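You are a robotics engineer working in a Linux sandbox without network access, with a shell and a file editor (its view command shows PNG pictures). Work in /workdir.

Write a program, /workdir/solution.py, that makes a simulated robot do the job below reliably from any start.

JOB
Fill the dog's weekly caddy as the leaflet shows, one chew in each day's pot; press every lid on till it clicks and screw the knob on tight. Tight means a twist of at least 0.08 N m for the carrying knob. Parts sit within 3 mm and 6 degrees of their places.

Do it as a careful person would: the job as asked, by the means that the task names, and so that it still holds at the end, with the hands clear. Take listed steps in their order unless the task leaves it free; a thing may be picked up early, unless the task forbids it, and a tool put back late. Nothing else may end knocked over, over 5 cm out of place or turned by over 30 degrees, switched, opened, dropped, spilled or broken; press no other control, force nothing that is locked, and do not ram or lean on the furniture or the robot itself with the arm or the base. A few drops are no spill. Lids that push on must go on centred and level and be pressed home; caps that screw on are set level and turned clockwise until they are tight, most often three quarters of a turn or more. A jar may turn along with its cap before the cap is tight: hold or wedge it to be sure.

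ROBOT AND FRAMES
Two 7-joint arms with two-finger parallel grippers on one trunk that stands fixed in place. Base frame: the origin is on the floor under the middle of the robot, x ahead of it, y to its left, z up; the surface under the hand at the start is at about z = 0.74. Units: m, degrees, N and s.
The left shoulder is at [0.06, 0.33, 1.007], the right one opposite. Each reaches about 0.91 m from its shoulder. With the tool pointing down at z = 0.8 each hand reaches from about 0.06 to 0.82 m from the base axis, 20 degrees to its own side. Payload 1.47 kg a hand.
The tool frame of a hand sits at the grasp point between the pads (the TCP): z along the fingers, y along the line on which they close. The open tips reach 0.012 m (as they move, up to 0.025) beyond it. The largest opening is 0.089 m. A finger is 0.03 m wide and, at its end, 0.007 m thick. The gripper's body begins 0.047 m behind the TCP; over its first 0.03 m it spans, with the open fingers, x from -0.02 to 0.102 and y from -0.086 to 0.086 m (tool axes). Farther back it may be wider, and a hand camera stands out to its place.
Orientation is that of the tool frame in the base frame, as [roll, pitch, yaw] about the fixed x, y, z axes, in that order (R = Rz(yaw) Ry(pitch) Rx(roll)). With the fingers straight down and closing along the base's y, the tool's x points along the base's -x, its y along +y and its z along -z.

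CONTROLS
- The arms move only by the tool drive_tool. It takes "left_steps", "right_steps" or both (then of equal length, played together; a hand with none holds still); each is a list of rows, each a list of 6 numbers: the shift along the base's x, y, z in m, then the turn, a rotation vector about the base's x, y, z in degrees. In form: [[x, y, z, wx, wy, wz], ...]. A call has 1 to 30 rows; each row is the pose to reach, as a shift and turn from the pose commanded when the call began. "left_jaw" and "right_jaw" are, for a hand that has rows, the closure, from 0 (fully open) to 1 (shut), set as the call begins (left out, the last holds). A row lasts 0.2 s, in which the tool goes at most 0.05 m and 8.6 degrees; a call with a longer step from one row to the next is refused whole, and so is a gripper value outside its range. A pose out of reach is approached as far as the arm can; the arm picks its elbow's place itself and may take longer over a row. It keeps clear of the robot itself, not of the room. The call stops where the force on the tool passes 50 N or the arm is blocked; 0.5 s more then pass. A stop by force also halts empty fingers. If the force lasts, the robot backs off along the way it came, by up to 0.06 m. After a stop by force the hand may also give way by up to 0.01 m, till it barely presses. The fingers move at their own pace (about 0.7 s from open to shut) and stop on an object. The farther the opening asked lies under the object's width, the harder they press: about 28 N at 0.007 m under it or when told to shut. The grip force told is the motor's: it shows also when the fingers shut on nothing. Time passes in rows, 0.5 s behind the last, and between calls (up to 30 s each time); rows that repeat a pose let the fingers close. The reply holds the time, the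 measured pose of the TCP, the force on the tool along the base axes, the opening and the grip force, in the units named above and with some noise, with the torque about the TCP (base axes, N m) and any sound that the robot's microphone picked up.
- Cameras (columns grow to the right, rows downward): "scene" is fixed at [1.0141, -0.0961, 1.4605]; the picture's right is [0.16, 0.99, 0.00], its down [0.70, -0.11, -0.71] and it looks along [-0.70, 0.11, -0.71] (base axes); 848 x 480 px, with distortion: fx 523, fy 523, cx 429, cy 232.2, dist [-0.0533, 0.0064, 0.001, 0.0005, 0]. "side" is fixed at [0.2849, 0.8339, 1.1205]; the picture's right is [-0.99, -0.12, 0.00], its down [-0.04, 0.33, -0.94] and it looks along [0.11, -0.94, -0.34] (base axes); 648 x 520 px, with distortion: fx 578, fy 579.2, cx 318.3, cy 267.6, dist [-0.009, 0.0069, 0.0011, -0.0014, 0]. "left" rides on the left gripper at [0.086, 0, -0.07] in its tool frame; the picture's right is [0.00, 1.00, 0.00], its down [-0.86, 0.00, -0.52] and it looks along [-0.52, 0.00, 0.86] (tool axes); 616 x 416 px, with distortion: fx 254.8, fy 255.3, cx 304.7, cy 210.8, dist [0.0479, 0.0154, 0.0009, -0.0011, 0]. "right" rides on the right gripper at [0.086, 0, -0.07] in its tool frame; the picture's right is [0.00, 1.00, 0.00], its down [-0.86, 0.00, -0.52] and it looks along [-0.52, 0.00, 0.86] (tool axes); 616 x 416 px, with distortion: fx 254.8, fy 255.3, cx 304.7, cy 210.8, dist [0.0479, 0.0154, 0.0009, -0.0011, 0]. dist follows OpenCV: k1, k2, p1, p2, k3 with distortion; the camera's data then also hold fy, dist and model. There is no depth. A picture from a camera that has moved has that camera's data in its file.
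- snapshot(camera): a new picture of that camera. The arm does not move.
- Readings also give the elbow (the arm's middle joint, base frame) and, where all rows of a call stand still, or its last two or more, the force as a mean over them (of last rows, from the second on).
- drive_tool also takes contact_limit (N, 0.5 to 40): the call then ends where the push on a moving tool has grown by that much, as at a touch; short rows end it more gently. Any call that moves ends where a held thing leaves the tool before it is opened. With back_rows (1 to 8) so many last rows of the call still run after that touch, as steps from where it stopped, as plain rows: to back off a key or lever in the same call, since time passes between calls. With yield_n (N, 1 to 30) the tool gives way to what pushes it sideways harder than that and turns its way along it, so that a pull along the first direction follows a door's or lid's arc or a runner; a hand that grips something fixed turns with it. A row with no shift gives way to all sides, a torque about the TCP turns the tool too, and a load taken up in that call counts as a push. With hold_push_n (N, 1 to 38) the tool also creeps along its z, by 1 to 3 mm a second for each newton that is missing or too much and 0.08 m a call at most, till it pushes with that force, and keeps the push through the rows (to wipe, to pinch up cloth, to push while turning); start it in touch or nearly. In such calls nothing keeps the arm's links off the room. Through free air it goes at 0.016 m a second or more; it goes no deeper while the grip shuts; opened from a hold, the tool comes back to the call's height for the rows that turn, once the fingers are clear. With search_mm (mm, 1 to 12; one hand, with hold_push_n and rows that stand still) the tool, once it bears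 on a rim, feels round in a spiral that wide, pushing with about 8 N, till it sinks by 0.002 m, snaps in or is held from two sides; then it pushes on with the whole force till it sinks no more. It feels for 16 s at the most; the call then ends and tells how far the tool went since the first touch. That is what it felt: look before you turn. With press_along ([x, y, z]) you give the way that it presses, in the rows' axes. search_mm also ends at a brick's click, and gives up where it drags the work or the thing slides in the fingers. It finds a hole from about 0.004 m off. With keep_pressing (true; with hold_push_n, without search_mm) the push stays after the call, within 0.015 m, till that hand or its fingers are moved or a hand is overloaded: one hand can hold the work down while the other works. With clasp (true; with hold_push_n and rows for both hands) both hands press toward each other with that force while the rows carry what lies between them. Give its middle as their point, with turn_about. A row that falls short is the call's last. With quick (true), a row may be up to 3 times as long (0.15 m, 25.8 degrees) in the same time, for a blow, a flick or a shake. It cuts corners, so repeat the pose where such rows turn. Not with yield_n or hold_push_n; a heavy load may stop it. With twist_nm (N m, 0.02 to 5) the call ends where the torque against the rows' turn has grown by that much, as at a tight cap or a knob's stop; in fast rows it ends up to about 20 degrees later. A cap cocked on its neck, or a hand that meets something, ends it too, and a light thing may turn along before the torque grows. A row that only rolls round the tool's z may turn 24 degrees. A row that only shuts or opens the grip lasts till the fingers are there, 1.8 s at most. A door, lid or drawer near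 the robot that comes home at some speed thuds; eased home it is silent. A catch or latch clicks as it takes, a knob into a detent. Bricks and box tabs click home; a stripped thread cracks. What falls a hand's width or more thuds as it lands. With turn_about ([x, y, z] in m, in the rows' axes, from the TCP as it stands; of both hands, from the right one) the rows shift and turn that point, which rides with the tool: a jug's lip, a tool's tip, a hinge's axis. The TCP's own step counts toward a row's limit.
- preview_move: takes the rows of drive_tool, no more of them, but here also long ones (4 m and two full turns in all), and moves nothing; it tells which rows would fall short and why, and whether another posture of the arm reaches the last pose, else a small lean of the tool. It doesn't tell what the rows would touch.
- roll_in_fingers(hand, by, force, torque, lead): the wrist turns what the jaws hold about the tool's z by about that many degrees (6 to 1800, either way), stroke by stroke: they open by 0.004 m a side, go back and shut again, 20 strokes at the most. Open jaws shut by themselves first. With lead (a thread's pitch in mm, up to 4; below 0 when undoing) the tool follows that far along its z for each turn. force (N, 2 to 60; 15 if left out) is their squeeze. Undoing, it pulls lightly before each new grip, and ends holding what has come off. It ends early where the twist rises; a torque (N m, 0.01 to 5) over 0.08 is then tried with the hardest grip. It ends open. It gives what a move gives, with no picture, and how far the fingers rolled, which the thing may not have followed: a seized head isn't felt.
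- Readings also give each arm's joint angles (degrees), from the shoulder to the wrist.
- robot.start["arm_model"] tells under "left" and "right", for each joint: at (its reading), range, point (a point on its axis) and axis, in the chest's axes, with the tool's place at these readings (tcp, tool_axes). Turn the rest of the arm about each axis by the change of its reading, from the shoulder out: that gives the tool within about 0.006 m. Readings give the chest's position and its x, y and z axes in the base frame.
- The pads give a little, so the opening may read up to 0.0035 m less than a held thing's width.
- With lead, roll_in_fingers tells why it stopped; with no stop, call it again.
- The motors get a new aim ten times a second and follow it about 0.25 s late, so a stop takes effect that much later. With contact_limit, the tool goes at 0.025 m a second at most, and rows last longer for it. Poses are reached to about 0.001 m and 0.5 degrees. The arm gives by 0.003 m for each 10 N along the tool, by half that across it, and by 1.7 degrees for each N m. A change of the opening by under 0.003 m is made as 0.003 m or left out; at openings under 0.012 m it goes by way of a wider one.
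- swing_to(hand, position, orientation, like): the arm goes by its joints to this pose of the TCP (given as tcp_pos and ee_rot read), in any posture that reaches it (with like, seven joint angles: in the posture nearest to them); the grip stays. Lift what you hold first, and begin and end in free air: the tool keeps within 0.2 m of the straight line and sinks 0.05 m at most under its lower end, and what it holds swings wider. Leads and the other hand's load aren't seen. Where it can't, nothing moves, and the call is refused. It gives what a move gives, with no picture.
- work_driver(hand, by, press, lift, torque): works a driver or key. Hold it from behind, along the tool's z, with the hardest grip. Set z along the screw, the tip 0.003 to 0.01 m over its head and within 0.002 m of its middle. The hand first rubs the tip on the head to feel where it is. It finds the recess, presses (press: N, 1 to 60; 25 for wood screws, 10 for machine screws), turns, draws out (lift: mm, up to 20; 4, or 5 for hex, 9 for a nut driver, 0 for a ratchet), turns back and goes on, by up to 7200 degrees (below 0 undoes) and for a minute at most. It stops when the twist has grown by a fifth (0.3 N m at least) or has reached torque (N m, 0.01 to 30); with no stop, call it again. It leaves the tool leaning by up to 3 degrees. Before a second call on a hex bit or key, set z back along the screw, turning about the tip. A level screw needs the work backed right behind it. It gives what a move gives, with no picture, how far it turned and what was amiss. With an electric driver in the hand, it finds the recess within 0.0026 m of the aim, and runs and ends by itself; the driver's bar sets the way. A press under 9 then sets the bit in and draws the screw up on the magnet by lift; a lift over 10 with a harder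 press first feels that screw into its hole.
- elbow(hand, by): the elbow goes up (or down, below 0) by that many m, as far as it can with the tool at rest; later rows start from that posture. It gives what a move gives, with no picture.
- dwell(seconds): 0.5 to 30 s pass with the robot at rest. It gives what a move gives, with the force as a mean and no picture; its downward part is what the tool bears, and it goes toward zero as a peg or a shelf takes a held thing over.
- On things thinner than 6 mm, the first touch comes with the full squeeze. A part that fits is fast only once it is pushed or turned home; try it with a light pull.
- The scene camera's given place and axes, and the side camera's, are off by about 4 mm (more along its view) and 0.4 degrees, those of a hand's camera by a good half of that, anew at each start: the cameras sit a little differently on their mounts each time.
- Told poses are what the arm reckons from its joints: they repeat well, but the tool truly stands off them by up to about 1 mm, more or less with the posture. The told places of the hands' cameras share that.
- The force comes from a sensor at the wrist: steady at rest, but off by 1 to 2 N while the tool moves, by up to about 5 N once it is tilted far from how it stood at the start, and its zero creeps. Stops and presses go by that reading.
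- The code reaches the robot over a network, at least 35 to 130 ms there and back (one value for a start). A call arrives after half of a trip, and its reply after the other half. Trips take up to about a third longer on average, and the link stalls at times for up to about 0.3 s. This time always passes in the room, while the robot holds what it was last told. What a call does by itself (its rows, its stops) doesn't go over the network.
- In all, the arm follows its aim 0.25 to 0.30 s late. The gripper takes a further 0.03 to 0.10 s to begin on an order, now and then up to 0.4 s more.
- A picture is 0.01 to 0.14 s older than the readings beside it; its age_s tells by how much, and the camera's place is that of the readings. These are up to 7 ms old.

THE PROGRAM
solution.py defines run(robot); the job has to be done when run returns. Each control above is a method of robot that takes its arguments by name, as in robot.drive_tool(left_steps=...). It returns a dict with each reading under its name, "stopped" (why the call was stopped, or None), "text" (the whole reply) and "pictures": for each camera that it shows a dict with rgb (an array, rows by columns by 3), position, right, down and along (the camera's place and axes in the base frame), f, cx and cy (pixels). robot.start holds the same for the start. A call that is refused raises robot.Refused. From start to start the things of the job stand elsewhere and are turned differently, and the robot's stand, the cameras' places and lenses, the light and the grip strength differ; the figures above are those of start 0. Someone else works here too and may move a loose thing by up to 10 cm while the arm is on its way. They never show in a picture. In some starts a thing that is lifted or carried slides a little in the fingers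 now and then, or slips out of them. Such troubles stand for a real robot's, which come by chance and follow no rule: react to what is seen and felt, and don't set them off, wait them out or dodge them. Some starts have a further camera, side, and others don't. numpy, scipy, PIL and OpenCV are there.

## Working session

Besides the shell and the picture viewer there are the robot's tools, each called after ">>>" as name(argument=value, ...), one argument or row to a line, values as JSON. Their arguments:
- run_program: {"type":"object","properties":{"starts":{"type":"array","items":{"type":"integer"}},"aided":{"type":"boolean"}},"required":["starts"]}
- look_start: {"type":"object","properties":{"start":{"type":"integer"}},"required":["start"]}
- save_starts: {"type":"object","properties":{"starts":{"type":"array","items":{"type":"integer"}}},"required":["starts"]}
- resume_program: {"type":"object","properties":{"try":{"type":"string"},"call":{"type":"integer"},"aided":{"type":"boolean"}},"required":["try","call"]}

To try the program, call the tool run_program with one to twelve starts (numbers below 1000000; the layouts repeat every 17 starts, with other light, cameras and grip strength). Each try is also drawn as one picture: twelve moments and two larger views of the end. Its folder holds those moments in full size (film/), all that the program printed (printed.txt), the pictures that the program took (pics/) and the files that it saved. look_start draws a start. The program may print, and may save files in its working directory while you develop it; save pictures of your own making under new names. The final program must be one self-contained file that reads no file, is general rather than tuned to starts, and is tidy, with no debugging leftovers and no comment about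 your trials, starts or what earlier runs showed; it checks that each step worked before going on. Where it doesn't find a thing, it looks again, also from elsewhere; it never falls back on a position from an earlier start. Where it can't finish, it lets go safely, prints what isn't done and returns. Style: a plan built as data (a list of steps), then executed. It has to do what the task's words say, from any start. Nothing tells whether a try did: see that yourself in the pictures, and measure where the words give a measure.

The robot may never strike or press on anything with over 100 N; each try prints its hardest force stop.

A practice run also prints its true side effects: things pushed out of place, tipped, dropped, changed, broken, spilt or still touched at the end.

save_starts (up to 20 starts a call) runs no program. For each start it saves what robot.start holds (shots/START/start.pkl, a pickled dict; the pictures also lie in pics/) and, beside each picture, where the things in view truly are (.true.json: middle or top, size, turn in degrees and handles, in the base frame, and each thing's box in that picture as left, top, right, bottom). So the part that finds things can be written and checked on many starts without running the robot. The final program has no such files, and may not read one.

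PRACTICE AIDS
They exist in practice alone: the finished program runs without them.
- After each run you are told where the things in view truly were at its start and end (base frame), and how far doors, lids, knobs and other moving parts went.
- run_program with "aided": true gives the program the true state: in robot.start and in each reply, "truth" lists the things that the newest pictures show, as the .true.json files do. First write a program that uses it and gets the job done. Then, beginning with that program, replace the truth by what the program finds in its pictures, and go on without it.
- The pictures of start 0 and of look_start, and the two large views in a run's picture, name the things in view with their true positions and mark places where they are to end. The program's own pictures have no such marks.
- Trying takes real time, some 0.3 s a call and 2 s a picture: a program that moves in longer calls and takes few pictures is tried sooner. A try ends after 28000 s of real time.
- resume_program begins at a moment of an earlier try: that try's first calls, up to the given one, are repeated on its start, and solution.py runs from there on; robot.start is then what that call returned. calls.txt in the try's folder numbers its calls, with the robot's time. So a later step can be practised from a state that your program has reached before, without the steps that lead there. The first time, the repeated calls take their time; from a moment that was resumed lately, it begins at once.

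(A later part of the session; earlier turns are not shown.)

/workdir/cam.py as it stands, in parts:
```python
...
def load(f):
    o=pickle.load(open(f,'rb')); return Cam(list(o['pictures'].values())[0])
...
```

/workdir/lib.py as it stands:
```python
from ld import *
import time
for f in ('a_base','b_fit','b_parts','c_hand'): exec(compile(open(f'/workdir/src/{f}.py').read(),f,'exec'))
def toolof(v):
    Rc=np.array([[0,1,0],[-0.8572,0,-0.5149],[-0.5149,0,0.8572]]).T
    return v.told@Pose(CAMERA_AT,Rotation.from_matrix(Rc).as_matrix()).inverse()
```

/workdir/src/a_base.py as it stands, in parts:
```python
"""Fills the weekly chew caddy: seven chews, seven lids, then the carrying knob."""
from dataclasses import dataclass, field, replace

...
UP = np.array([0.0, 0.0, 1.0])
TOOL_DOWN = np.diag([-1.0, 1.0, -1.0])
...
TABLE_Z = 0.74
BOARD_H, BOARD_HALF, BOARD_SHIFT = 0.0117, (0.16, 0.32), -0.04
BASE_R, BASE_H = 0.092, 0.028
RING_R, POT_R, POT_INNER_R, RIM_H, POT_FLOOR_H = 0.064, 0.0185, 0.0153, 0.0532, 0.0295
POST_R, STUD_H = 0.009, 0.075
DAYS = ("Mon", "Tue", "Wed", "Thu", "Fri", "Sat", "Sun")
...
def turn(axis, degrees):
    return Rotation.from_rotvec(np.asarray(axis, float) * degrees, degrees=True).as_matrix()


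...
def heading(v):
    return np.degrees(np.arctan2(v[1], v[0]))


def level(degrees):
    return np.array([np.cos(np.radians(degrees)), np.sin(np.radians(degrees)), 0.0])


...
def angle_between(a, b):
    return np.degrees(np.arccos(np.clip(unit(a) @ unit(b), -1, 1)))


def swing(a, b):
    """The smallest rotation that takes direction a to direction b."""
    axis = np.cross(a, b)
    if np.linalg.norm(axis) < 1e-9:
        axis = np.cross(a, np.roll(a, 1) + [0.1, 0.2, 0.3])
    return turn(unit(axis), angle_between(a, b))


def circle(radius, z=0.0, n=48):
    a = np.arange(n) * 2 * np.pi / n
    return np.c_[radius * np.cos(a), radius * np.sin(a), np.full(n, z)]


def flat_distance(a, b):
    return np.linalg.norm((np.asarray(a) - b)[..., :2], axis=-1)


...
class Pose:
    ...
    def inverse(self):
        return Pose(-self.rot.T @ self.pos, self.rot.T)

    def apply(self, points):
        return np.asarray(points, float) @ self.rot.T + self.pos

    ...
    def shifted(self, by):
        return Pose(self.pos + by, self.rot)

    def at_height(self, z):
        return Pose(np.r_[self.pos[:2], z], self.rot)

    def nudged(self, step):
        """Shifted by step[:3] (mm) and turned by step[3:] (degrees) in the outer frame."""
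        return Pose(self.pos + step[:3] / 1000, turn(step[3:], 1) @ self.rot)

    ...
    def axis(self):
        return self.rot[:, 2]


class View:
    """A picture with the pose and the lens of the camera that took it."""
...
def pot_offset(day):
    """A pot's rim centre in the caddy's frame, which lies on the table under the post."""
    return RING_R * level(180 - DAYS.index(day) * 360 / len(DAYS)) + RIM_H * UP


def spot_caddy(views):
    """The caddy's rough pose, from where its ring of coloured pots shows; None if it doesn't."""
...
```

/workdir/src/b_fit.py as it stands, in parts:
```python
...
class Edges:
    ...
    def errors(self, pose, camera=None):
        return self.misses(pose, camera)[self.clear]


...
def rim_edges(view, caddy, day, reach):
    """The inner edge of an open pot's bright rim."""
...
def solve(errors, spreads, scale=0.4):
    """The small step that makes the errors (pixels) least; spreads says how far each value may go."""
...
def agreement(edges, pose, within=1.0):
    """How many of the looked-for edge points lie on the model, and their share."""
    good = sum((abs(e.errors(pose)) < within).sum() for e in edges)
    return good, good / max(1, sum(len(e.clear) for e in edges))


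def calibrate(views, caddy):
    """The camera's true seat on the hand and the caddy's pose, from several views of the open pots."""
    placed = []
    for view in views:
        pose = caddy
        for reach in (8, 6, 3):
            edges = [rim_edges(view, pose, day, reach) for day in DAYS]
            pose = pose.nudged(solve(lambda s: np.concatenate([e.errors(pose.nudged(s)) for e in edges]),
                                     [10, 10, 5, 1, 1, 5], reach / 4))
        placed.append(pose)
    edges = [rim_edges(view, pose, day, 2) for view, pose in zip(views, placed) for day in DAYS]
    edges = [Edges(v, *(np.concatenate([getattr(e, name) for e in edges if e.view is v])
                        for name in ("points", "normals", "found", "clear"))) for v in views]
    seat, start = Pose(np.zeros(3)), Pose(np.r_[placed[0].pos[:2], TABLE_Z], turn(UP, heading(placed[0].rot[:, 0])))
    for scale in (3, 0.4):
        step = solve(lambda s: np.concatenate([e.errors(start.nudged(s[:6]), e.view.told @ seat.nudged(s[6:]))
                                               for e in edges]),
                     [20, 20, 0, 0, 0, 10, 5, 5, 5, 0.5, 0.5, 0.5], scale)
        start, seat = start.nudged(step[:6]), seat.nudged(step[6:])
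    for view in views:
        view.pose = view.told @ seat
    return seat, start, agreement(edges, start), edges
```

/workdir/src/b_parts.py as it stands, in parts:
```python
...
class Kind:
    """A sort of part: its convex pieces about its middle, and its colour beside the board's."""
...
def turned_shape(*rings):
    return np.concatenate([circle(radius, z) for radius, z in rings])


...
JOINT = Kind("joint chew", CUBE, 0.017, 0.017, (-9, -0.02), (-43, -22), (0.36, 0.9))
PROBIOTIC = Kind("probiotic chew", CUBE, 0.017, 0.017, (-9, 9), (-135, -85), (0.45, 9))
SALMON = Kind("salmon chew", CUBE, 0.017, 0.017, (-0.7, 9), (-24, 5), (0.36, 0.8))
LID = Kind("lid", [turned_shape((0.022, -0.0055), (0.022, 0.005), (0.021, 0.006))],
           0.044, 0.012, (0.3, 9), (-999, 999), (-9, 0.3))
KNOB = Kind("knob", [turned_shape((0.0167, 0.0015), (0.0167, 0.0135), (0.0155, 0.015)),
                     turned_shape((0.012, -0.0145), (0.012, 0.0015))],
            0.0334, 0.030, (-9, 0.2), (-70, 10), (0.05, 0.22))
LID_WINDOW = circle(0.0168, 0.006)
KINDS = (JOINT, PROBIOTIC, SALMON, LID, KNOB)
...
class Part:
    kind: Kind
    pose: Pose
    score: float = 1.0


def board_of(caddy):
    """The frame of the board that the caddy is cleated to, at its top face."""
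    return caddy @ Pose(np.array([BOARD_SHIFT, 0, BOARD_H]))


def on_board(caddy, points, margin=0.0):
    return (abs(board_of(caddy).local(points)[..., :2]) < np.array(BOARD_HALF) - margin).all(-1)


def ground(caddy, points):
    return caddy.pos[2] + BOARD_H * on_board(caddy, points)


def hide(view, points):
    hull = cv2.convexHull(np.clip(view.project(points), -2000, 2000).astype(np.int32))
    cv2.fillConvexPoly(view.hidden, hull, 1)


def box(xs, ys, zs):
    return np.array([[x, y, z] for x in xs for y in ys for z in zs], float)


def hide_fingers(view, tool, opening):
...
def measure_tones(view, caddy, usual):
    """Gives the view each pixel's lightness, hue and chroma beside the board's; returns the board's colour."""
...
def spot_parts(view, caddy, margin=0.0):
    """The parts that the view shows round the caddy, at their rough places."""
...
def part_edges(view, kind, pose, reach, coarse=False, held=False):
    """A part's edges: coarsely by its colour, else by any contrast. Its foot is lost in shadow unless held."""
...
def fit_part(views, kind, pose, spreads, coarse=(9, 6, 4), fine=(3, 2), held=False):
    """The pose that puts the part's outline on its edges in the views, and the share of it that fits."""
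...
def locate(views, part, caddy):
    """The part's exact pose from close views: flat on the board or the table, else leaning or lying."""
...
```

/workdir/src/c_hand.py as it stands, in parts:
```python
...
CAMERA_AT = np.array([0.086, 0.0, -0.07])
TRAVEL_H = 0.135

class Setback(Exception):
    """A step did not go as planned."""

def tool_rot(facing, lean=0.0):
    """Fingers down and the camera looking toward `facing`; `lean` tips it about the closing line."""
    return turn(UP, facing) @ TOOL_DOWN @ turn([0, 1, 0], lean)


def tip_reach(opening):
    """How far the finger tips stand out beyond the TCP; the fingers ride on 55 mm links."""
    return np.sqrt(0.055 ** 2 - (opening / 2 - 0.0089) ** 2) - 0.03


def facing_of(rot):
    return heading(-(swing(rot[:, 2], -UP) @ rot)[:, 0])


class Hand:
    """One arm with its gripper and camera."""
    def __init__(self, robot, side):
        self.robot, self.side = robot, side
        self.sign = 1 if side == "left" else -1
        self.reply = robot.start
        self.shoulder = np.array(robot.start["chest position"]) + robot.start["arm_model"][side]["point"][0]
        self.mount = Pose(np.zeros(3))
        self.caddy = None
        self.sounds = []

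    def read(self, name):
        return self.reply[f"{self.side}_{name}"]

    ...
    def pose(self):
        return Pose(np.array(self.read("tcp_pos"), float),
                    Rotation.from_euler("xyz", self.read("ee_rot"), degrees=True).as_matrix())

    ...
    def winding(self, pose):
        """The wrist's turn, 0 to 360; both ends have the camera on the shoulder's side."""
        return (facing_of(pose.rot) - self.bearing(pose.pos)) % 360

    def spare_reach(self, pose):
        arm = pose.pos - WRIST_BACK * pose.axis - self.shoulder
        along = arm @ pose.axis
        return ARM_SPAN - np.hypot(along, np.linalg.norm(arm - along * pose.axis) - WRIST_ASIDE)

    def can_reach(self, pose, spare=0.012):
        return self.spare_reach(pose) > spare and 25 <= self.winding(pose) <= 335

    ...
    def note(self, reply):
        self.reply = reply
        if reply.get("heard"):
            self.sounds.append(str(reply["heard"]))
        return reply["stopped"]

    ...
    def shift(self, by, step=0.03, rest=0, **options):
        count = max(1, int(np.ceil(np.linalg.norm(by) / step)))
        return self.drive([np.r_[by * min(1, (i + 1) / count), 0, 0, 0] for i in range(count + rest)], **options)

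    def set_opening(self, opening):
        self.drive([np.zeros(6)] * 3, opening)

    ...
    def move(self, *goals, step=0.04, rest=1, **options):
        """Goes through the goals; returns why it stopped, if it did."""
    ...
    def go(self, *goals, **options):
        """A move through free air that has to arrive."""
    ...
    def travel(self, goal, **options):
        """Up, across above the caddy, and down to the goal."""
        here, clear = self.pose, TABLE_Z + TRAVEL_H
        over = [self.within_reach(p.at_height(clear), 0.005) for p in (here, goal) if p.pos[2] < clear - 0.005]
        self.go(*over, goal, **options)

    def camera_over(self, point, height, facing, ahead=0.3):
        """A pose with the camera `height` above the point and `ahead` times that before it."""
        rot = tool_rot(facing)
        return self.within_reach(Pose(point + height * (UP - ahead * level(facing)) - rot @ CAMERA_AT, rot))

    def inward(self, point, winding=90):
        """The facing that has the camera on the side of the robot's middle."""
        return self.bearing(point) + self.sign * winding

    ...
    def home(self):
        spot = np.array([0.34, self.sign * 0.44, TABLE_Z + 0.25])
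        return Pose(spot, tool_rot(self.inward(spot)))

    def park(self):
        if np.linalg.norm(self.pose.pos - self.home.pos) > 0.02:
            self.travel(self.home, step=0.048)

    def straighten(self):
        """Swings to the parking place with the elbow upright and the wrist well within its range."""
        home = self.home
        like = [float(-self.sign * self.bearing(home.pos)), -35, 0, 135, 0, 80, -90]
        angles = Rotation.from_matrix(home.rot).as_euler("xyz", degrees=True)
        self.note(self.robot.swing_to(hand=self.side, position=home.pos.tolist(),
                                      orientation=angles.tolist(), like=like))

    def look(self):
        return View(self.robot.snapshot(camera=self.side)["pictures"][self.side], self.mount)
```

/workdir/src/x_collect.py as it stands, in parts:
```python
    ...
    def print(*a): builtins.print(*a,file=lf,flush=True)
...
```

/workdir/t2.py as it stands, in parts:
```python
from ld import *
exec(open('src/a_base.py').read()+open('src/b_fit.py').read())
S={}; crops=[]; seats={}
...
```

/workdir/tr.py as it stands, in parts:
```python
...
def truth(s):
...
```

View /workdir/v/a.png

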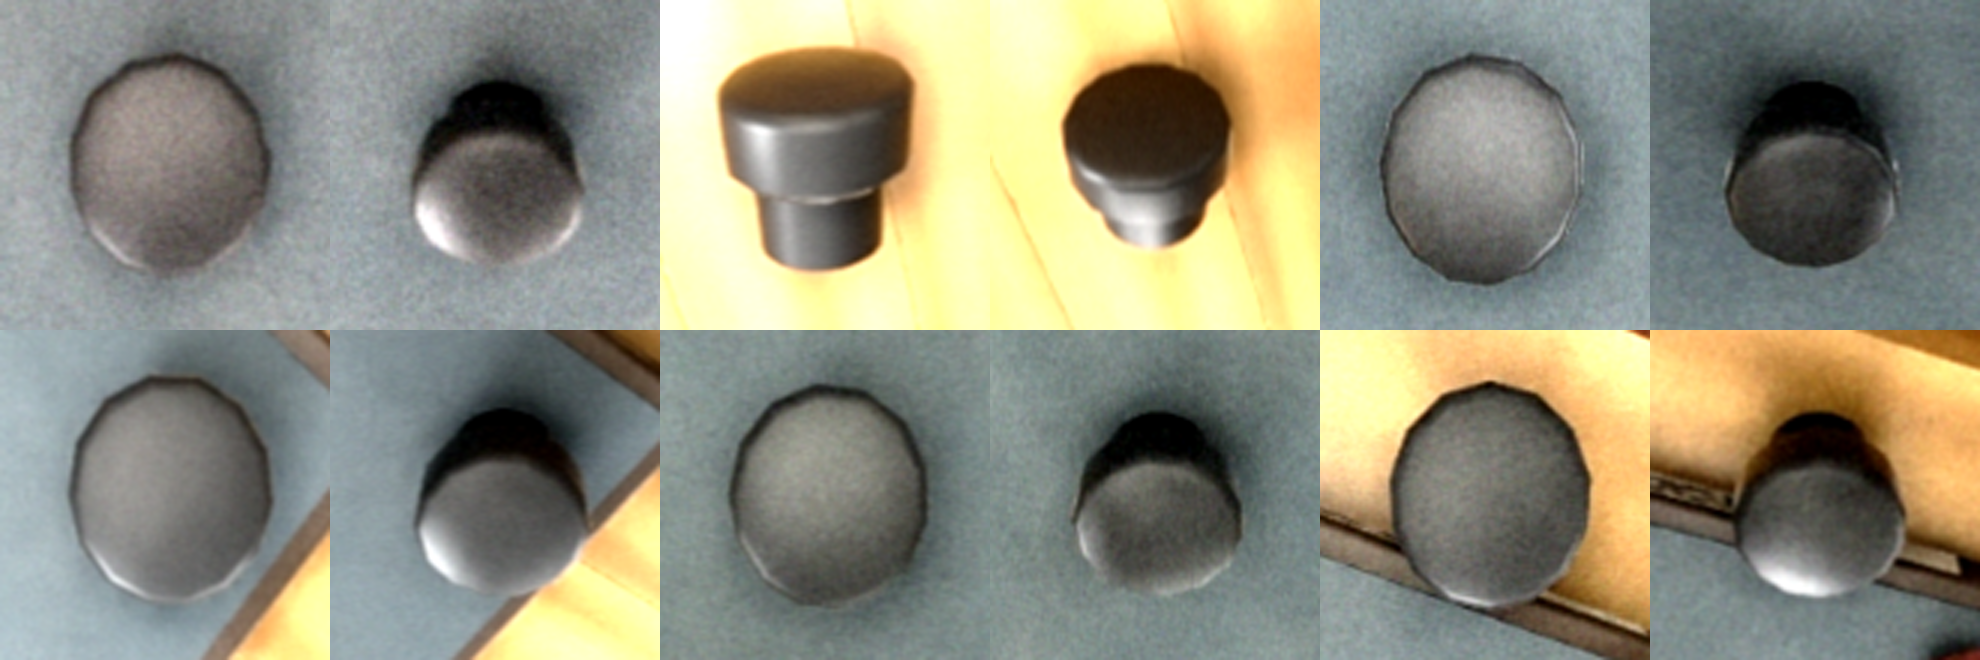

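```bash
cd /workdir && python3 - <<'EOF'
s=open('src/b_parts.py').read()
s=s.replace('''KNOB = Kind("knob", [turned_shape((0.0167, 0.0015), (0.0167, 0.0135), (0.0155, 0.015)),
                     turned_shape((0.012, -0.0145), (0.012, 0.0015))],''','''KNOB = Kind("knob", [turned_shape((0.0164, 0.0005), (0.0164, 0.012), (0.0144, 0.015)),
                     turned_shape((0.0107, -0.015), (0.0107, 0.0005))],''')
open('src/b_parts.py','w').write(s)
s=open('src/b_fit.py').read()
s=s.replace("return seat, start, agreement(edges, start), edges","return seat, start, agreement(edges, start)[1]")
open('src/b_fit.py','w').write(s)
EOF
cat > src/d_grips.py <<'EOF'


# ---------------------------------------------------------------- choosing how to hold a part

FINGER_HALF = 0.015
JAW_PLAY = 0.014
SMALL_LEANS = (0, 6, -6, 12, -12)
LARGE_LEANS = (20, -20, 28, -28, 36, -36, 44, -44)


@dataclass
class Seat:
    """Where a part is to go: its pose, the facings that suit, and what stands near."""
    pose: Pose
    facings: np.ndarray
    obstacles: np.ndarray


@dataclass
class Grip:
    """The tool's poses for taking a part and for setting it on its seat."""
    cost: float
    pick: Pose
    place: Pose
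    seat: Seat


def finger_points(opening):
    half, tip = opening / 2, tip_reach(opening)
    return np.concatenate([box(np.linspace(-FINGER_HALF, FINGER_HALF, 7), side * (half + np.array([0, thick])),
                               [tip - back]) for side in (-1, 1) for back, thick in
                           ((0, 0.007), (0.01, 0.009), (0.02, 0.015), (0.04, 0.025))])


def body_points(opening):
    links = box((-0.02, 0.02), np.linspace(-1, 1, 5) * (opening / 2 + 0.042), (-0.047, -0.08))
    camera = box((0.06, 0.105), (-0.03, 0, 0.03), (-0.047, -0.11))
    return np.concatenate([links, camera, circle(0.052, -0.085, 12), circle(0.052, -0.2, 12)])


def column(pos, radius, top):
    return [pos[0], pos[1], radius, top]


def obstacles_of(caddy, parts, pots=()):
    """Upright cylinders (x, y, radius, top) round the caddy, the given pots and the loose parts."""
    table = caddy.pos[2]
    columns = [column(caddy.pos, BASE_R + 0.008, table + BASE_H), column(caddy.pos, POST_R, table + STUD_H)]
    columns += [column(caddy.apply(pot_offset(day)), LID.width / 2, table + RIM_H + 0.004) for day in pots]
    for part in parts:
        points = part.pose.apply(part.kind.points)
        columns.append(column(part.pose.pos, flat_distance(points, part.pose.pos).max(), points[:, 2].max()))
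    return np.array(columns)


def clearance(points, obstacles):
    beside = flat_distance(points[:, None], obstacles[:, :3]) - obstacles[:, 2]
    return np.maximum(beside, points[:, 2:] - obstacles[:, 3]).min()


def leaflet_gap(points, caddy):
    """The leaflet stands behind the board and leans back."""
    local = board_of(caddy).local(points)
    return (BOARD_HALF[0] + 0.015 + local[:, 2] * np.tan(np.radians(26)) - local[:, 0]).min()


def hold(kind, facing, lean):
    """The tool's pose in the part's frame, and by how much it may be drawn back."""
    dip = FINGER_HALF * np.sin(np.radians(abs(lean)))
    tips = max(-0.0035 + dip, -0.0035) if kind is LID else 0.0015
    rot = tool_rot(facing, lean)
    return Pose(tips * UP - tip_reach(kind.width) * rot[:, 2], rot), kind.height / 2 - tips - 0.0038


def holds(hand, kind, seat, lean):
    """The tool's poses that hold a part on that seat with this lean, each with its cost."""
    found, opening = [], kind.width + JAW_PLAY
    fingers, body = np.r_[finger_points(opening), finger_points(kind.width)], body_points(opening)
    for facing in seat.facings:
        tool, spare = hold(kind, facing, lean)
        tool = seat.pose @ tool
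        tilt = angle_between(tool.axis, -UP)
        if tilt > 50:
            continue
        points = tool.apply(fingers)
        floor = hand.caddy.pos[2] + BOARD_H * on_board(hand.caddy, points, -0.004) + 0.0012
        back = max(0.0, (floor - points[:, 2]).max() / -tool.axis[2])
        tool = tool.shifted(-back * tool.axis)
        over = tool.at_height(TABLE_Z + TRAVEL_H)
        if back > spare or not (hand.can_reach(tool) and hand.can_reach(over, 0.004)):
            continue
        housing = tool.apply(body)
        gap = min(clearance(tool.apply(fingers), seat.obstacles), clearance(housing, seat.obstacles) - 0.005,
                  (housing[:, 2] - ground(hand.caddy, housing)).min() - 0.008, leaflet_gap(housing, hand.caddy) + 0.005)
        if gap > 0.001:
            cost = (400 * max(0, 0.012 - gap) + 500 * back + 60 * max(0, 0.03 - hand.spare_reach(tool))
                    + 0.02 * max(0, abs(hand.winding(tool) - 180) - 115 + tilt) + 0.02 * tilt)
            found.append((cost, tool))
    return found


def any_facing(kind):
    return np.arange(0, 360, 90 if kind.is_chew else 15)


def best_grip(hand, part, others, seats, leans):
    """The cheapest way for this hand to take the part to one of the seats; None if there is none."""
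    source = Seat(part.pose, any_facing(part.kind), obstacles_of(hand.caddy, others, DAYS))
    best, wound = None, hand.winding(hand.pose)
    for lean in leans:
        if best and best.cost < 0.15 * abs(lean):
            break
        picks = holds(hand, part.kind, source, lean)
        places = [(seat, *place) for seat in seats for place in holds(hand, part.kind, seat, lean)] if picks else []
        for (pick_cost, pick), (seat, place_cost, place) in product(picks, places):
            turning = abs(hand.winding(pick) - wound) / 2 + abs(hand.winding(place) - hand.winding(pick))
            cost = pick_cost + place_cost + 0.15 * abs(lean) + 0.003 * turning
            if best is None or cost < best.cost:
                best = Grip(cost, pick, place, seat)
    return best


def final_seat(caddy, kind, day):
    """A chew's seat is above its pot's floor, where the fingers have to let go."""
    if kind is KNOB:
        return Seat(caddy @ Pose((STUD_H + kind.height / 2 - 0.0035) * UP), any_facing(kind),
                    obstacles_of(caddy, [], DAYS)[2:])
    if kind is LID:
        across = heading(pot_offset(day)) + 90
        return Seat(caddy @ Pose(pot_offset(day) - 0.0012 * UP),
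                    across + np.array([0, 15, -15, 30, -30, 180, 195, 165, 210, 150]),
                    obstacles_of(caddy, [], [other for other in DAYS if other != day]))
    return Seat(caddy @ Pose(pot_offset(day)), any_facing(kind), obstacles_of(caddy, []))


def free_seats(hand, taker, part, others):
    """Free spots on the board, near the part, from which the taker can get at it easily."""
    kind, caddy = part.kind, hand.caddy
    spots = board_of(caddy).apply(box(np.arange(-0.12, 0.09, 0.02), np.arange(-0.28, 0.29, 0.02), [kind.height / 2]))
    obstacles = obstacles_of(caddy, others, DAYS)
    room = (flat_distance(spots[:, None], obstacles[:, :3]) - obstacles[:, 2]).min(1)
    reach = np.array([min(h.spare_reach(Pose(spot + 0.03 * UP, TOOL_DOWN)) for h in (hand, taker)) for spot in spots])
    cost = (flat_distance(spots, part.pose.pos) + 10 * np.maximum(0, 0.055 - room) + 10 * np.maximum(0, 0.06 - reach)
            + 3 * np.maximum(0, 0.33 - spots[:, 0]))
    return [Seat(Pose(spots[i], caddy.rot), np.arange(0, 360, 90 if kind.is_chew else 30), obstacles)
            for i in np.argsort(cost)[:3] if room[i] > kind.width / 2 + 0.005]
EOF
sed -i 's/^from dataclasses import dataclass, field, replace/from dataclasses import dataclass, field\nfrom itertools import product/' src/a_base.py
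sed -i 's/^TRAVEL_H = 0.135/TRAVEL_H = 0.125/' src/c_hand.py
sed -i "s/'c_hand')/'c_hand','d_grips')/" lib.py
cat > t5.py <<'EOF'
from lib import *
st=pickle.load(open('shots/0/start.pkl','rb'))
class R: start=st
hands=[Hand(R,s) for s in ('left','right')]
zs=set()
for s in range(17):
    cc,th=truth(s); caddy=Pose(np.r_[cc,TABLE_Z])
    for h in hands: h.caddy=caddy
    parts=[]
    for t in th:
        k=[k for k in KINDS if k.name in t['name']][0]; c=np.array(t['centre']); rot=turn(UP,t['yaw'])
        if k is LID and t['tilt']>5:
            l=board_of(caddy).local(c); way=np.array([np.sign(l[0]),0,0]) if abs(l[0])-0.16>abs(l[1])-0.32 else np.array([0,np.sign(l[1]),0])
            rot=turn(np.cross(UP,way),t['tilt'])
        if k is KNOB and t['tilt']>5: rot=turn(level(40),73)
        parts.append(Part(k,Pose(c,rot)))
    out=[]; t0=time.time(); mx=max(board_of(caddy).local(p.pose.pos)[0] for p in parts)
    for k,d in [(JOINT,'Mon'),(JOINT,'Thu'),(JOINT,'Sat'),(PROBIOTIC,'Tue'),(PROBIOTIC,'Fri'),(SALMON,'Wed'),(SALMON,'Sun')]+[(LID,d) for d in DAYS]+[(KNOB,None)]:
        opts=[]
        for p in parts:
            if p.kind is not k: continue
            oth=[q for q in parts if q is not p]
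            for h in hands:
                g=best_grip(h,p,oth,[final_seat(caddy,k,d)],SMALL_LEANS)
                if g: opts.append((g.cost+8*max(0,-h.sign*p.pose.pos[1]),h,p,g,''))
                elif True:
                    tk=hands[0] if h is hands[1] and k is not KNOB else hands[1] if k is not KNOB else h
                    g=best_grip(h,p,oth,free_seats(h,tk,p,oth),SMALL_LEANS+LARGE_LEANS)
                    if g: opts.append((g.cost+5+8*max(0,-h.sign*p.pose.pos[1]),h,p,g,'R'))
        if not opts: out.append('NONE '+k.name); continue
        c,h,p,g,r=min(opts,key=lambda o:o[0]); parts.remove(p)
        out.append(f"{h.side[0]}{r}{g.cost:.1f}"+(f"/{angle_between(g.place.axis,-UP):.0f}" if angle_between(g.place.axis,-UP)>1 else ''))
    print(s,round(mx,3),' '.join(out),round(time.time()-t0,1))
for s in range(34):
    zs|={t['centre'][2] for t in json.load(open(f'shots/{s}/pics/000_scene.true.json'))['things'] if 'knob' in t['name']}
print(zs)
EOF
sed -i '1a import json' t5.py; python3 t5.py
```

```text
0 0.108 r0.2 l0.2 l3.5 l0.2 l0.2 l0.2 r1.4 r0.6 r0.6 r0.7 r0.5 r0.6 r1.3 l1.4 l0.1 3.4
1 0.087 r0.2 l0.2 l0.3 l0.2 l0.2 l0.2 l0.2 r0.6 r0.6 r0.7 r0.5 r0.6 l1.2 r1.5 l0.1 3.2
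2 0.152 l0.2 l0.2 l0.2 l0.3 l0.3 r0.2 l0.3 r0.6 l0.5 r0.7 r0.5 r0.6 r1.2 r1.8 lR7.1/28 3.6
3 0.129 r0.1 l0.2 r0.3 l0.2 r2.9/6 l0.2 l0.2 r0.6 l0.5 r0.7 r0.5 r0.6 r1.8 r1.3 r0.1 3.8
4 0.12 r0.2 l0.2 l0.2 l0.2 l0.2 l0.2 l0.2 r0.6 r0.6 r0.7 r1.4 r0.6 r1.3 r1.9 l0.1 4.6
5 0.132 r0.2 l0.2 l0.3 l0.2 l0.2 l0.2 l0.3 r0.5 r0.6 r0.7 r0.8 r1.3 r1.4 r1.5 r0.1 3.5
6 0.14 r0.2 l1.5/6 l2.9/6 l0.2 l3.0/12 l0.2 r0.2 r0.5 r0.6 r1.5 l1.9/6 r1.1 r0.6 r1.1 l0.1 4.6
7 0.136 r0.1 r0.2 r0.2 l0.2 r1.4/6 l0.2 r0.3 r0.5 l0.5 r0.7 r0.5 r0.6 r1.1 r1.0 r0.1 4.0
8 0.148 r0.2 r0.2 r0.3 l0.2 l2.6/12 l0.2 l0.2 r0.5 l0.5 r0.7 r0.5 r0.6 r1.6 r1.3 r0.1 3.1
9 0.133 l0.3 l0.3 l0.4 r0.2 l0.3 l0.2 l0.3 r0.6 l0.5 r0.7 r0.5 r0.6 r1.0 r1.3 l0.1 3.5
10 0.141 l0.2 l0.2 l1.5 l0.2 l0.2 l0.1 l0.2 r0.6 l0.6 l0.7 l0.6 r1.3 r0.8 r0.7 r0.1 4.5
11 0.136 l0.3 l0.2 l1.4 l0.2 l0.2 l0.2 l0.2 r0.6 l0.5 r0.7 r0.5 l0.6 r1.0 r1.3 r0.1 3.6
12 0.143 r0.2 l0.3 l0.5 l0.2 l0.3 l0.2 l1.1 r0.6 l0.5 r0.7 r1.4 r0.6 r1.3 r0.9 r0.1 3.5
13 0.155 l0.2 r0.7 r0.1 r0.2 r1.0 l0.2 l1.0 r0.5 r0.6 r0.7 r0.5 r0.6 r1.1 r2.6/6 l0.8 4.1
14 0.127 l0.2 l0.3 l2.4/6 l0.2 l2.9/6 l0.2 l0.2 r0.6 r0.6 r0.7 r1.4 r0.6 r0.8 r0.5 r0.1 2.8
15 0.139 l0.2 r0.2 r0.3 l0.2 r0.2 l0.2 l0.3 r0.5 r0.6 r1.2 r1.0 r1.2 r1.4 r2.1/6 r0.1 3.9
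16 0.136 r0.2 l0.2 l3.4 l0.2 l0.2 l0.2 l0.3 r0.6 r0.6 r0.7 r1.4 r0.7 r1.3 r1.5 l0.1 3.3
{0.767, 0.756, 0.755}
```

```bash
cd /workdir && cat >> src/b_parts.py <<'EOF'


def locate_held(view, tool, part):
    """The pose, in the tool's frame, of a part between the fingers; it may have slid or tipped on the pads."""
    seen = copy(view)
    seen.pose = tool.inverse() @ view.pose
    fits = [fit_part([seen], part.kind, part.pose.nudged(np.array([slide, 0, 0, 0, 0, 0.0])),
                     [3, 0.5, 1, 0, 3, 0], (), (4, 3, 2), held=True) for slide in (0, 3, -3, 6, -6)]
    best = max(fits, key=lambda fit: fit[1])
    return fits[0] if fits[0][1] > best[1] - 0.1 else best


def refit_caddy(view, caddy, closed):
    """The caddy's pose as this very view has it, from the open pots' rims and the closed pots' lids."""
    def edges_at(pose, reach):
        edges = [rim_edges(view, pose, day, reach) for day in DAYS if day not in closed]
        for day in closed:
            lid = pot_offset(day) + LID_SEAT * UP
            edges.append(part_edges(view, LID, pose @ Pose(lid), reach))
            edges[-1].points = edges[-1].points + lid
        return edges

    for reach in (5, 3, 2):
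        edges = edges_at(caddy, reach)
        caddy = caddy.nudged(solve(lambda s: np.concatenate([e.errors(caddy.nudged(s)) for e in edges]),
                                   [2, 2, 0.5, 0, 0, 0.5], max(0.4, reach / 5)))
    return caddy, agreement(edges_at(caddy, 3), caddy)
EOF
python3 - <<'EOF'
s=open('src/b_parts.py').read()
s=s.replace("LID_WINDOW = circle(0.0168, 0.006)","LID_WINDOW, LID_SEAT = circle(0.0168, 0.006), -0.002")
open('src/b_parts.py','w').write(s)
s=open('src/a_base.py').read()
s=s.replace("from dataclasses import","from copy import copy\nfrom dataclasses import")
open('src/a_base.py','w').write(s)
s=open('src/d_grips.py').read()
s=s.replace("pot_offset(day) - 0.0012 * UP","pot_offset(day) + LID_SEAT * UP")
open('src/d_grips.py','w').write(s)
s=open('src/c_hand.py').read()
s=s.replace("""        self.caddy = None
        self.sounds = []
""","""        self.board_colour = np.array([75.0, 80.0, 80.0])
        self.caddy = self.held = None
        self.sounds = []
""")
s=s.replace('''    def look(self):
        return View(self.robot.snapshot(camera=self.side)["pictures"][self.side], self.mount)
''','''    def back_off(self, by, **options):
        self.shift(-by * self.pose.axis, 0.015, **options)

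    def is_holding(self):
        return self.held is not None and abs(self.opening - self.held.kind.width) < 0.0045

    def look(self):
        view = View(self.robot.snapshot(camera=self.side)["pictures"][self.side], self.mount)
        hide_fingers(view, self.pose, self.opening)
        return view
''')
open('src/c_hand.py','w').write(s)
EOF
cat > src/e_job.py <<'EOF'


# ---------------------------------------------------------------- the job

SQUEEZE = 0.007
HOVER = 0.05
ATTEMPTS = 8
SWEEPS = (((0.02, 0.24), 0.27, 0.0, 0.5), ((0.12, 0.36), 0.22, 0.05, 0.42), ((0.0, 0.2, 0.42), 0.33, 0.12, 0.35))


class Job:
    """What is known of the table, and the things that the hands can do on it."""

    def __init__(self, robot):
        self.robot = robot
        self.hands = [Hand(robot, side) for side in ("left", "right")]
        self.parts, self.closed = [], []

    # -------- looking

    def use(self, hand):
        for other in self.hands:
            if other is not hand:
                other.park()

    def prepare(self):
        """Finds the caddy, learns how each camera sits on its hand, and takes stock of the parts."""
        caddy = spot_caddy([View(picture) for picture in self.robot.start["pictures"].values()])
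        for hand in self.hands:
            hand.straighten()
        for hand in self.hands:
            self.use(hand)
            centre, views = caddy.pos + RIM_H * UP, []
            for winding, height, aside in ((230, 0.17, 0.05), (150, 0.15, -0.05), (70, 0.16, 0.04)):
                facing = hand.inward(centre, winding)
                hand.travel(hand.camera_over(centre + aside * level(facing + 90), height, facing, 0.25), step=0.048)
                views.append(hand.look())
            hand.caddy = caddy
            sweep = self.sweep(hand, 0)
            hand.mount, hand.caddy, share = calibrate(views + sweep[:1], caddy)
            trace("calibrated", hand.side, hand.caddy, hand.mount, share)  #dev
            for view in sweep:
                view.pose = view.told @ hand.mount
                self.take_stock(hand, view)
        trace("stock", [(p.kind.name[:5], p.pose.pos[:2]) for p in self.parts])  #dev

    def sweep(self, hand, round_):
        """Pictures of the hand's half of the board from above."""
        views, (offsets, height, _, _) = [], SWEEPS[round_]
        for offset in offsets:
            spot = board_of(hand.caddy).apply([0, hand.sign * offset, 0])
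            hand.travel(hand.camera_over(spot, height, hand.sign * 90, 0), step=0.048)
            views.append(hand.look())
        return views

    def take_stock(self, hand, view, margin=0.0, least=0.5):
        """Adds what the view shows to the known parts; returns those parts."""
        hand.board_colour = measure_tones(view, hand.caddy, hand.board_colour)
        seen = []
        for part in sorted(spot_parts(view, hand.caddy, margin), key=lambda p: -p.score):
            if part.score > least and all(flat_distance(part.pose.pos, p.pose.pos) > 0.016 for p in seen):
                seen.append(part)
        for part in seen:
            known = [p for p in self.parts if flat_distance(part.pose.pos, p.pose.pos) < 0.016]
            if any(p.kind is not part.kind and p.score > part.score for p in known):
                continue
            part.setbacks = max([p.setbacks for p in known], default=0)
            self.parts = [p for p in self.parts if p not in known] + [part]
        return [part for part in seen if part in self.parts]

    def search(self, kind):
        """Looks again, more widely each time, till a part of this kind is known."""
        for round_, (_, _, margin, least) in enumerate(SWEEPS):
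            for hand in self.hands:
                if any(part.kind is kind for part in self.parts):
                    return
                self.use(hand)
                for view in self.sweep(hand, round_):
                    self.take_stock(hand, view, margin, least)
        if not any(part.kind is kind for part in self.parts):
            raise Impossible(f"no {kind.name} was found")

    # -------- taking and carrying

    def choose(self, step):
        """The hand and the part that suit the step best."""
        def cost(hand, part):
            ends = (part.pose.pos, final_seat(hand.caddy, step.kind, step.day).pose.pos)
            there, here = (0.03 - hand.spare_reach(Pose(end + 0.05 * UP, TOOL_DOWN)) for end in ends)
            return (100 * max(0, there) + min(5, 60 * max(0, here)) + 8 * max(0, -hand.sign * ends[0][1])
                    + flat_distance(*ends) + part.setbacks + 0.3 * (hand.pose.pos[2] > hand.home.pos[2] - 0.02))

        self.search(step.kind)
        return min(product(self.hands, [p for p in self.parts if p.kind is step.kind]), key=lambda pair: cost(*pair))

    def plan_grip(self, hand, part, step):
        """A grip that takes the part to its place or, failing that, to a free spot to be taken up afresh."""
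        others = [p for p in self.parts if p is not part]
        seat = final_seat(hand.caddy, step.kind, step.day)
        direct = best_grip(hand, part, others, [seat], SMALL_LEANS)
        if direct and direct.cost < 5:
            return direct, True
        taker = max(self.hands, key=lambda h: h.spare_reach(Pose(seat.pose.pos + 0.05 * UP, TOOL_DOWN)))
        staged = best_grip(hand, part, others, free_seats(hand, taker, part, others), SMALL_LEANS + LARGE_LEANS)
        if direct and (not staged or direct.cost < staged.cost + 4):
            return direct, True
        if not staged:
            raise Setback(f"the {hand.side} hand has no way to grip the {part.kind.name}")
        return staged, False

    def approach(self, hand, part, step):
        """Looks at the part from above, then from just over the grip; returns it, exactly placed, and the grip."""
        kind, expected = part.kind, part.pose.pos
        hand.travel(hand.camera_over(expected, 0.18, hand.inward(expected, 75), 0.1), step=0.048,
                    opening=kind.width + JAW_PLAY)
        above = hand.look()
        self.parts.remove(part)
        near = [p for p in self.take_stock(hand, above, 0.0, 0.45) + self.take_stock(hand, above, 0.12, 0.45, expected)
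                if p.kind is kind and flat_distance(p.pose.pos, expected) < 0.03]
        if not near:
            raise Setback(f"the {kind.name} is no longer where it was")
        setbacks, part = part.setbacks, min(near, key=lambda p: flat_distance(p.pose.pos, expected))
        part.setbacks = setbacks + 1
        part.pose, share = locate([above], part, hand.caddy)
        trace("above", kind.name, part.pose, share, compare(part))  #dev
        grip, direct = self.plan_grip(hand, part, step)
        for _ in range(3):
            hover = grip.pick.shifted(-HOVER * grip.pick.axis)
            hand.travel(hover)
            close = hand.look()
            measure_tones(close, hand.caddy, hand.board_colour)
            pose, share = locate([above, close], part, hand.caddy)
            trace("hover", kind.name, pose, share, compare(Part(kind, pose)))  #dev
            if share < 0.5:
                self.parts.remove(part)
                self.take_stock(hand, close)
                raise Setback(f"the {kind.name} has moved")
            part.pose = pose
            grip, direct = self.plan_grip(hand, part, step)
            if np.linalg.norm(grip.pick.pos - HOVER * grip.pick.axis - hover.pos) < 0.012 and Rotation.from_matrix(
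                    grip.pick.rot @ hover.rot.T).magnitude() < np.radians(35):
                break
        trace("grip", hand.side, direct, grip.cost, grip.pick, grip.place, hand.winding(grip.pick), hand.winding(grip.place))  #dev
        return part, grip, direct

    def pick(self, hand, part, grip):
        kind = part.kind
        hand.go(*(grip.pick.shifted(-back * grip.pick.axis) for back in (HOVER - 0.01, 0.02)), step=0.02)
        hand.move(grip.pick, step=0.005, contact_limit=5)
        if np.linalg.norm(hand.pose.pos - grip.pick.pos) > 0.002:
            raise Setback(f"the fingers met something before they were round the {kind.name}")
        hand.set_opening(kind.width - SQUEEZE)
        lying = hand.pose.inverse() @ part.pose
        across = max((lying.rot[:, i] * sign for i in (0, 1) for sign in (1, -1)), key=lambda side: side[1])
        square = (swing(across, np.array([0, 1, 0])) if kind.is_chew else swing(lying.axis, lying.axis * [1, 0, 1]))
        hand.held = Part(kind, Pose(lying.pos * [1, 0, 1], square @ lying.rot))
        trace("closed", hand.opening, hand.read("grasp_force"), hand.read("force"), hand.held.pose)  #dev
        if not hand.is_holding():
            raise Setback(f"the fingers missed the {kind.name}")
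        self.parts.remove(part)

    def aim(self, hand, place, seat):
        """The tool's pose, near `place`, that has the held part upright on the seat."""
        rot = swing(place.rot @ hand.held.pose.axis, UP) @ place.rot
        return Pose(seat - rot @ hand.held.pose.pos, rot)

    def set_down(self, hand, place, seat):
        """Stands the held part on a free spot of the board."""
        kind, tool = hand.held.kind, self.aim(hand, place, seat.pose.pos)
        hand.travel(tool.shifted(0.015 * UP))
        hand.move(tool.shifted(-0.003 * UP), step=0.004, contact_limit=4)
        self.parts.append(Part(kind, Pose((hand.pose @ hand.held.pose).pos)))
        self.let_go(hand)

    def let_go(self, hand, wider=JAW_PLAY):
        hand.set_opening(hand.held.kind.width + wider)
        hand.held = None
        hand.back_off(0.03)

    def set_aside(self, hand):
        part = Part(hand.held.kind, hand.pose @ hand.held.pose)
        lean = np.degrees(np.arctan2(-hand.held.pose.axis[0], -hand.held.pose.axis[2]))
        options = [(cost + 0.003 * abs(hand.winding(place) - hand.winding(hand.pose)), place, seat)
                   for seat in free_seats(hand, hand, part, self.parts)
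                   for cost, place in holds(hand, part.kind, seat, -lean)]
        if not options:
            raise Impossible(f"there is no room to put the {part.kind.name} down")
        self.set_down(hand, *min(options, key=lambda option: option[0])[1:])

    def bring(self, step):
        """Fetches a part and holds it over its place; returns the hand and its pose for seating the part."""
        hand, part = self.choose(step)
        self.use(hand)
        part, grip, direct = self.approach(hand, part, step)
        self.pick(hand, part, grip)
        lifted = grip.pick.shifted(-0.015 * grip.pick.axis)
        hand.go(lifted, step=0.008, rest=0)
        if not direct:
            self.set_down(hand, grip.place, grip.seat)
            raise Setback(f"the {step.kind.name} has to be taken up afresh")
        hand.travel(grip.place.at_height(max(TABLE_Z + TRAVEL_H, grip.place.pos[2] + 0.025)))
        return hand, grip

    def line_up(self, hand, grip, step):
        """Measures the held part and the caddy in one picture; returns the tool's pose for seating the part."""
        view = hand.look()
        pose, share = locate_held(view, hand.pose, hand.held)
        trace("held", pose, share, "prior", hand.held.pose, "true", true_in_hand(hand), hand.opening)  #dev
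        hand.held.pose = pose
        for piece in step.kind.pieces:
            hide(view, (hand.pose @ pose).apply(1.1 * piece))
        caddy, (count, fit) = refit_caddy(view, hand.caddy, self.closed)
        trace("refit", caddy, count, fit)  #dev
        if count < 25 or fit < 0.5:
            raise Setback("the caddy could not be made out")
        return self.aim(hand, grip.place, final_seat(caddy, step.kind, step.day).pose.pos), caddy

    # -------- the steps

    def fill(self, step):
        hand, grip = self.bring(step)
        tool, caddy = self.line_up(hand, grip, step)
        tips = tool.apply(finger_points(step.kind.width))[:, 2].min()
        tool = tool.shifted((caddy.pos[2] + RIM_H + 0.0015 - tips) * UP)
        hand.go(tool.shifted(0.02 * UP), step=0.02)
        hand.move(tool, step=0.005, contact_limit=3)
        trace("release", hand.pose.pos - tool.pos, hand.read("force"), hand.reply["stopped"])  #dev
        if np.linalg.norm(hand.pose.pos - tool.pos) > 0.002 or not hand.is_holding():
            raise Setback(f"the {step.kind.name} did not go into the pot")
        self.let_go(hand, 0.008)
        floor = caddy.apply(pot_offset(step.day) * [1, 1, 0] + (POT_FLOOR_H + step.kind.height / 2) * UP)
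        hand.travel(hand.camera_over(floor, 0.16, facing_of(tool.rot), 0.1))
        pose, share = fit_part([hand.look()], step.kind, Pose(floor, caddy.rot), [3, 3, 0, 0, 0, 10], (), (5, 3, 2))
        trace("RESULT", step.day, pose.pos - floor, heading(pose.rot[:, 0]), share, "true", true_offset(step))  #dev

    def close(self, step):
        hand, grip = self.bring(step)
        tool, caddy = self.line_up(hand, grip, step)
        hand.go(tool.shifted(0.014 * UP), step=0.02)
        hand.sounds.clear()
        hand.move(tool.shifted(-0.004 * UP), step=0.004, contact_limit=5)
        trace("touch", hand.pose.pos - tool.pos, hand.read("force"), hand.sounds)  #dev
        if not hand.sounds:
            hand.shift(-0.018 * UP, 0.0015, contact_limit=22)
            trace("press", hand.pose.pos - tool.pos, hand.read("force"), hand.sounds)  #dev
        hand.shift((tool.pos - hand.pose.pos) * 0.8)
        self.let_go(hand, 0.008)
        self.closed.append(step.day)
        hand.travel(hand.camera_over(grip.seat.pose.pos, 0.15, facing_of(tool.rot), 0.1))  #dev
        hand.look()  #dev
        trace("RESULT", step.day, hand.sounds, "true", true_offset(step))  #dev

    def screw(self, step):
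        hand, grip = self.bring(step)
        tool, caddy = self.line_up(hand, grip, step)
        hand.go(tool.shifted(0.012 * UP), step=0.02)
        hand.move(tool.shifted(-0.004 * UP), step=0.003, contact_limit=3)
        trace("touch", hand.pose.pos - tool.pos, hand.read("force"), hand.sounds)  #dev
        for _ in range(10):
            stopped = hand.note(self.robot.roll_in_fingers(hand=hand.side, by=360, force=20, torque=0.12, lead=1.25))
            trace("rolled", hand.pose.pos - tool.pos, hand.pose, hand.reply.get("fingers rolled"), stopped, hand.read("torque"), hand.opening)  #dev
            if stopped:
                break
            hand.go(tool.at_height(hand.pose.pos[2]))
        self.let_go(hand)
        hand.look()  #dev
        trace("RESULT", hand.sounds, "true", true_offset(step))  #dev

    # -------- carrying out the plan

    def recover(self):
        """Brings both hands, empty, into free air."""
        for hand in self.hands:
            if hand.is_holding():
                hand.back_off(0.02)
                self.set_aside(hand)
            elif hand.pose.pos[2] < TABLE_Z + TRAVEL_H - 0.01:
                hand.set_opening(max(hand.opening, hand.held.kind.width + JAW_PLAY if hand.held else 0))
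                hand.back_off(0.04)
            hand.held = None

    def attempt(self, step):
        """Carries the step out, trying again after setbacks; returns why it failed, if it did."""
        trouble = None
        for _ in range(ATTEMPTS):
            try:
                if trouble:
                    self.recover()
                return step.action(self, step)
            except (Setback, self.robot.Refused) as setback:
                trouble = setback
                trace("SETBACK", step, setback)  #dev
            except Impossible as reason:
                return reason
        return trouble


@dataclass
class Step:
    action: object
    kind: Kind
    day: str = None

    def __str__(self):
        return f"the {self.kind.name} for {self.day}" if self.day else f"the {self.kind.name}"


LEAFLET = {JOINT: ("Mon", "Thu", "Sat"), PROBIOTIC: ("Tue", "Fri"), SALMON: ("Wed", "Sun")}


def build_plan():
    return ([Step(Job.fill, kind, day) for kind, days in LEAFLET.items() for day in days]
            + [Step(Job.close, LID, day) for day in DAYS]
            + [Step(Job.screw, KNOB)])


def run(robot):
    robot = watched(robot)  #dev
    job = Job(robot)
    job.prepare()
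    for step in build_plan():
        trace("STEP", step)  #dev
        trouble = job.attempt(step)
        if trouble:
            print(f"Not done: {step} ({trouble})")
    for hand in job.hands:
        hand.park()
EOF
python3 - <<'EOF'
s=open('/workdir/src/e_job.py').read()
s=s.replace('''        near = [p for p in self.take_stock(hand, above, 0.0, 0.45) + self.take_stock(hand, above, 0.12, 0.45, expected)
                if p.kind is kind and flat_distance(p.pose.pos, expected) < 0.03]''','''        margin = max(0.0, abs(board_of(hand.caddy).local(expected)[0]) - BOARD_HALF[0] - 0.025)
        near = [p for p in self.take_stock(hand, above, margin, 0.45)
                if p.kind is kind and flat_distance(p.pose.pos, expected) < 0.03]''')
open('/workdir/src/e_job.py','w').write(s)
s=open('/workdir/src/b_parts.py').read()
s=s.replace("    score: float = 1.0\n","    score: float = 1.0\n    setbacks: int = 0\n")
open('/workdir/src/b_parts.py','w').write(s)
s=open('/workdir/src/c_hand.py').read()
s=s.replace('''def tool_rot(facing''','''class Impossible(Exception):
    """A step cannot be done, however often it is tried."""


def tool_rot(facing''',1)
open('/workdir/src/c_hand.py','w').write(s)
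EOF
cat > src/x_dev.py <<'EOF'


# ---- development only
import pickle as _pk
_log = open("log.txt", "w")
_W = None
def _fmt(x):
    if isinstance(x, Pose):
        r = Rotation.from_matrix(x.rot)
        ax = x.axis
        return f"<{np.round(x.pos*1000,1).tolist()} ax{np.round(np.degrees(np.arcsin(np.clip(ax[:2],-1,1))),1).tolist()} h{heading(x.rot[:,0]):.1f}>"
    if isinstance(x, np.ndarray): return str(np.round(x*1000, 1).tolist())
    if isinstance(x, (float, np.floating)): return f"{x:.4g}"
    if isinstance(x, (list, tuple)): return "[" + " ".join(_fmt(y) for y in x) + "]"
    return str(x)
def trace(*a):
    print(f"[{_W.calls} {_W.time:.0f}s p{_W.pics}]", *[_fmt(x) for x in a], file=_log, flush=True)
class _Watched:
    def __init__(s, robot):
        s.r = robot; s.start = robot.start; s.Refused = robot.Refused; s.calls = 0; s.pics = 0; s.time = 0.0
        s.truth = robot.start.get("truth") or []; s.state = {}
        s.caddy = None
        s.meta = open("meta.pkl", "wb"); s.full = open("replies.txt", "w")
    def __getattr__(s, name):
        f = getattr(s.r, name)
        def call(**k):
            r = f(**k); s.calls += 1; s.time = r.get("time", s.time)
            if name == "snapshot":
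                s.pics += 1; s.truth = r.get("truth") or []
                _pk.dump(dict(n=s.pics, call=s.calls, side=k["camera"], state=dict(s.state), truth=s.truth), s.meta); s.meta.flush()
            else:
                s.state.update({a: b for a, b in r.items() if a.startswith(("left_", "right_"))})
                side = k.get("hand") or ("left" if "left_steps" in k else "right")
                print(s.calls, name, side, {a: b for a, b in k.items() if "steps" not in a}, *[r.get(f"{side}_{q}") for q in ("tcp_pos", "ee_rot", "force", "torque", "grip_width", "grasp_force", "joint angles")], r.get("stopped"), r.get("heard"), file=s.full, flush=True)
                if r.get("heard") or (r.get("stopped") and "as much as was asked" not in r["stopped"]): trace("NOTE", name, r.get("stopped"), r.get("heard"))
            return r
        return call
def watched(robot):
    global _W
    _W = _Watched(robot); return _W
def _near(kind, pos):
    m = [t for t in _W.truth if kind.name in t["name"]]
    return min(m, key=lambda t: np.linalg.norm(np.array(t["centre"]) - pos)) if m else None
def compare(part):
    t = _near(part.kind, part.pose.pos)
    return t and ["err", part.pose.pos - t["centre"], "tilt", t["tilt"], "yaw", t["yaw"]]
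def true_in_hand(hand):
    t = _near(hand.held.kind, hand.pose.pos)
    return t and [hand.pose.local(t["centre"]), "tilt", t["tilt"], "yaw", t["yaw"]]
def true_offset(step):
    cs = [t for t in _W.start.get("truth") or [] if "caddy" in t["name"]]
    if not cs: return None
    c = np.array(cs[0]["centre"]); c[2] = TABLE_Z
    if "board" in cs[0]["name"]: c[0] += 0.04
    pos = c + (pot_offset(step.day) if step.day else 0.08 * UP)
    t = _near(step.kind, pos)
    return t and [np.r_[t["centre"][:2] - pos[:2], t["centre"][2]], "tilt", t["tilt"], "yaw", t["yaw"], [(u["centre"], u["yaw"]) for u in _W.truth if "caddy" in u["name"] and "board" not in u["name"]]]
EOF
cat > build.sh <<'EOF'
#!/bin/bash
# build.sh dev|final
cd /workdir
F="src/a_base.py src/b_fit.py src/b_parts.py src/c_hand.py src/d_grips.py src/e_job.py"
if [ "$1" = final ]; then cat $F | grep -v '#dev$' > solution.py; else cat $F src/x_dev.py $2 > solution.py; fi
python3 -m py_compile solution.py && wc -l solution.py
EOF
chmod +x build.sh; ./build.sh dev; python3 -m pyflakes solution.py 2>&1 | head
```

```text
1257 solution.py
python3.13: No module named pyflakes
```

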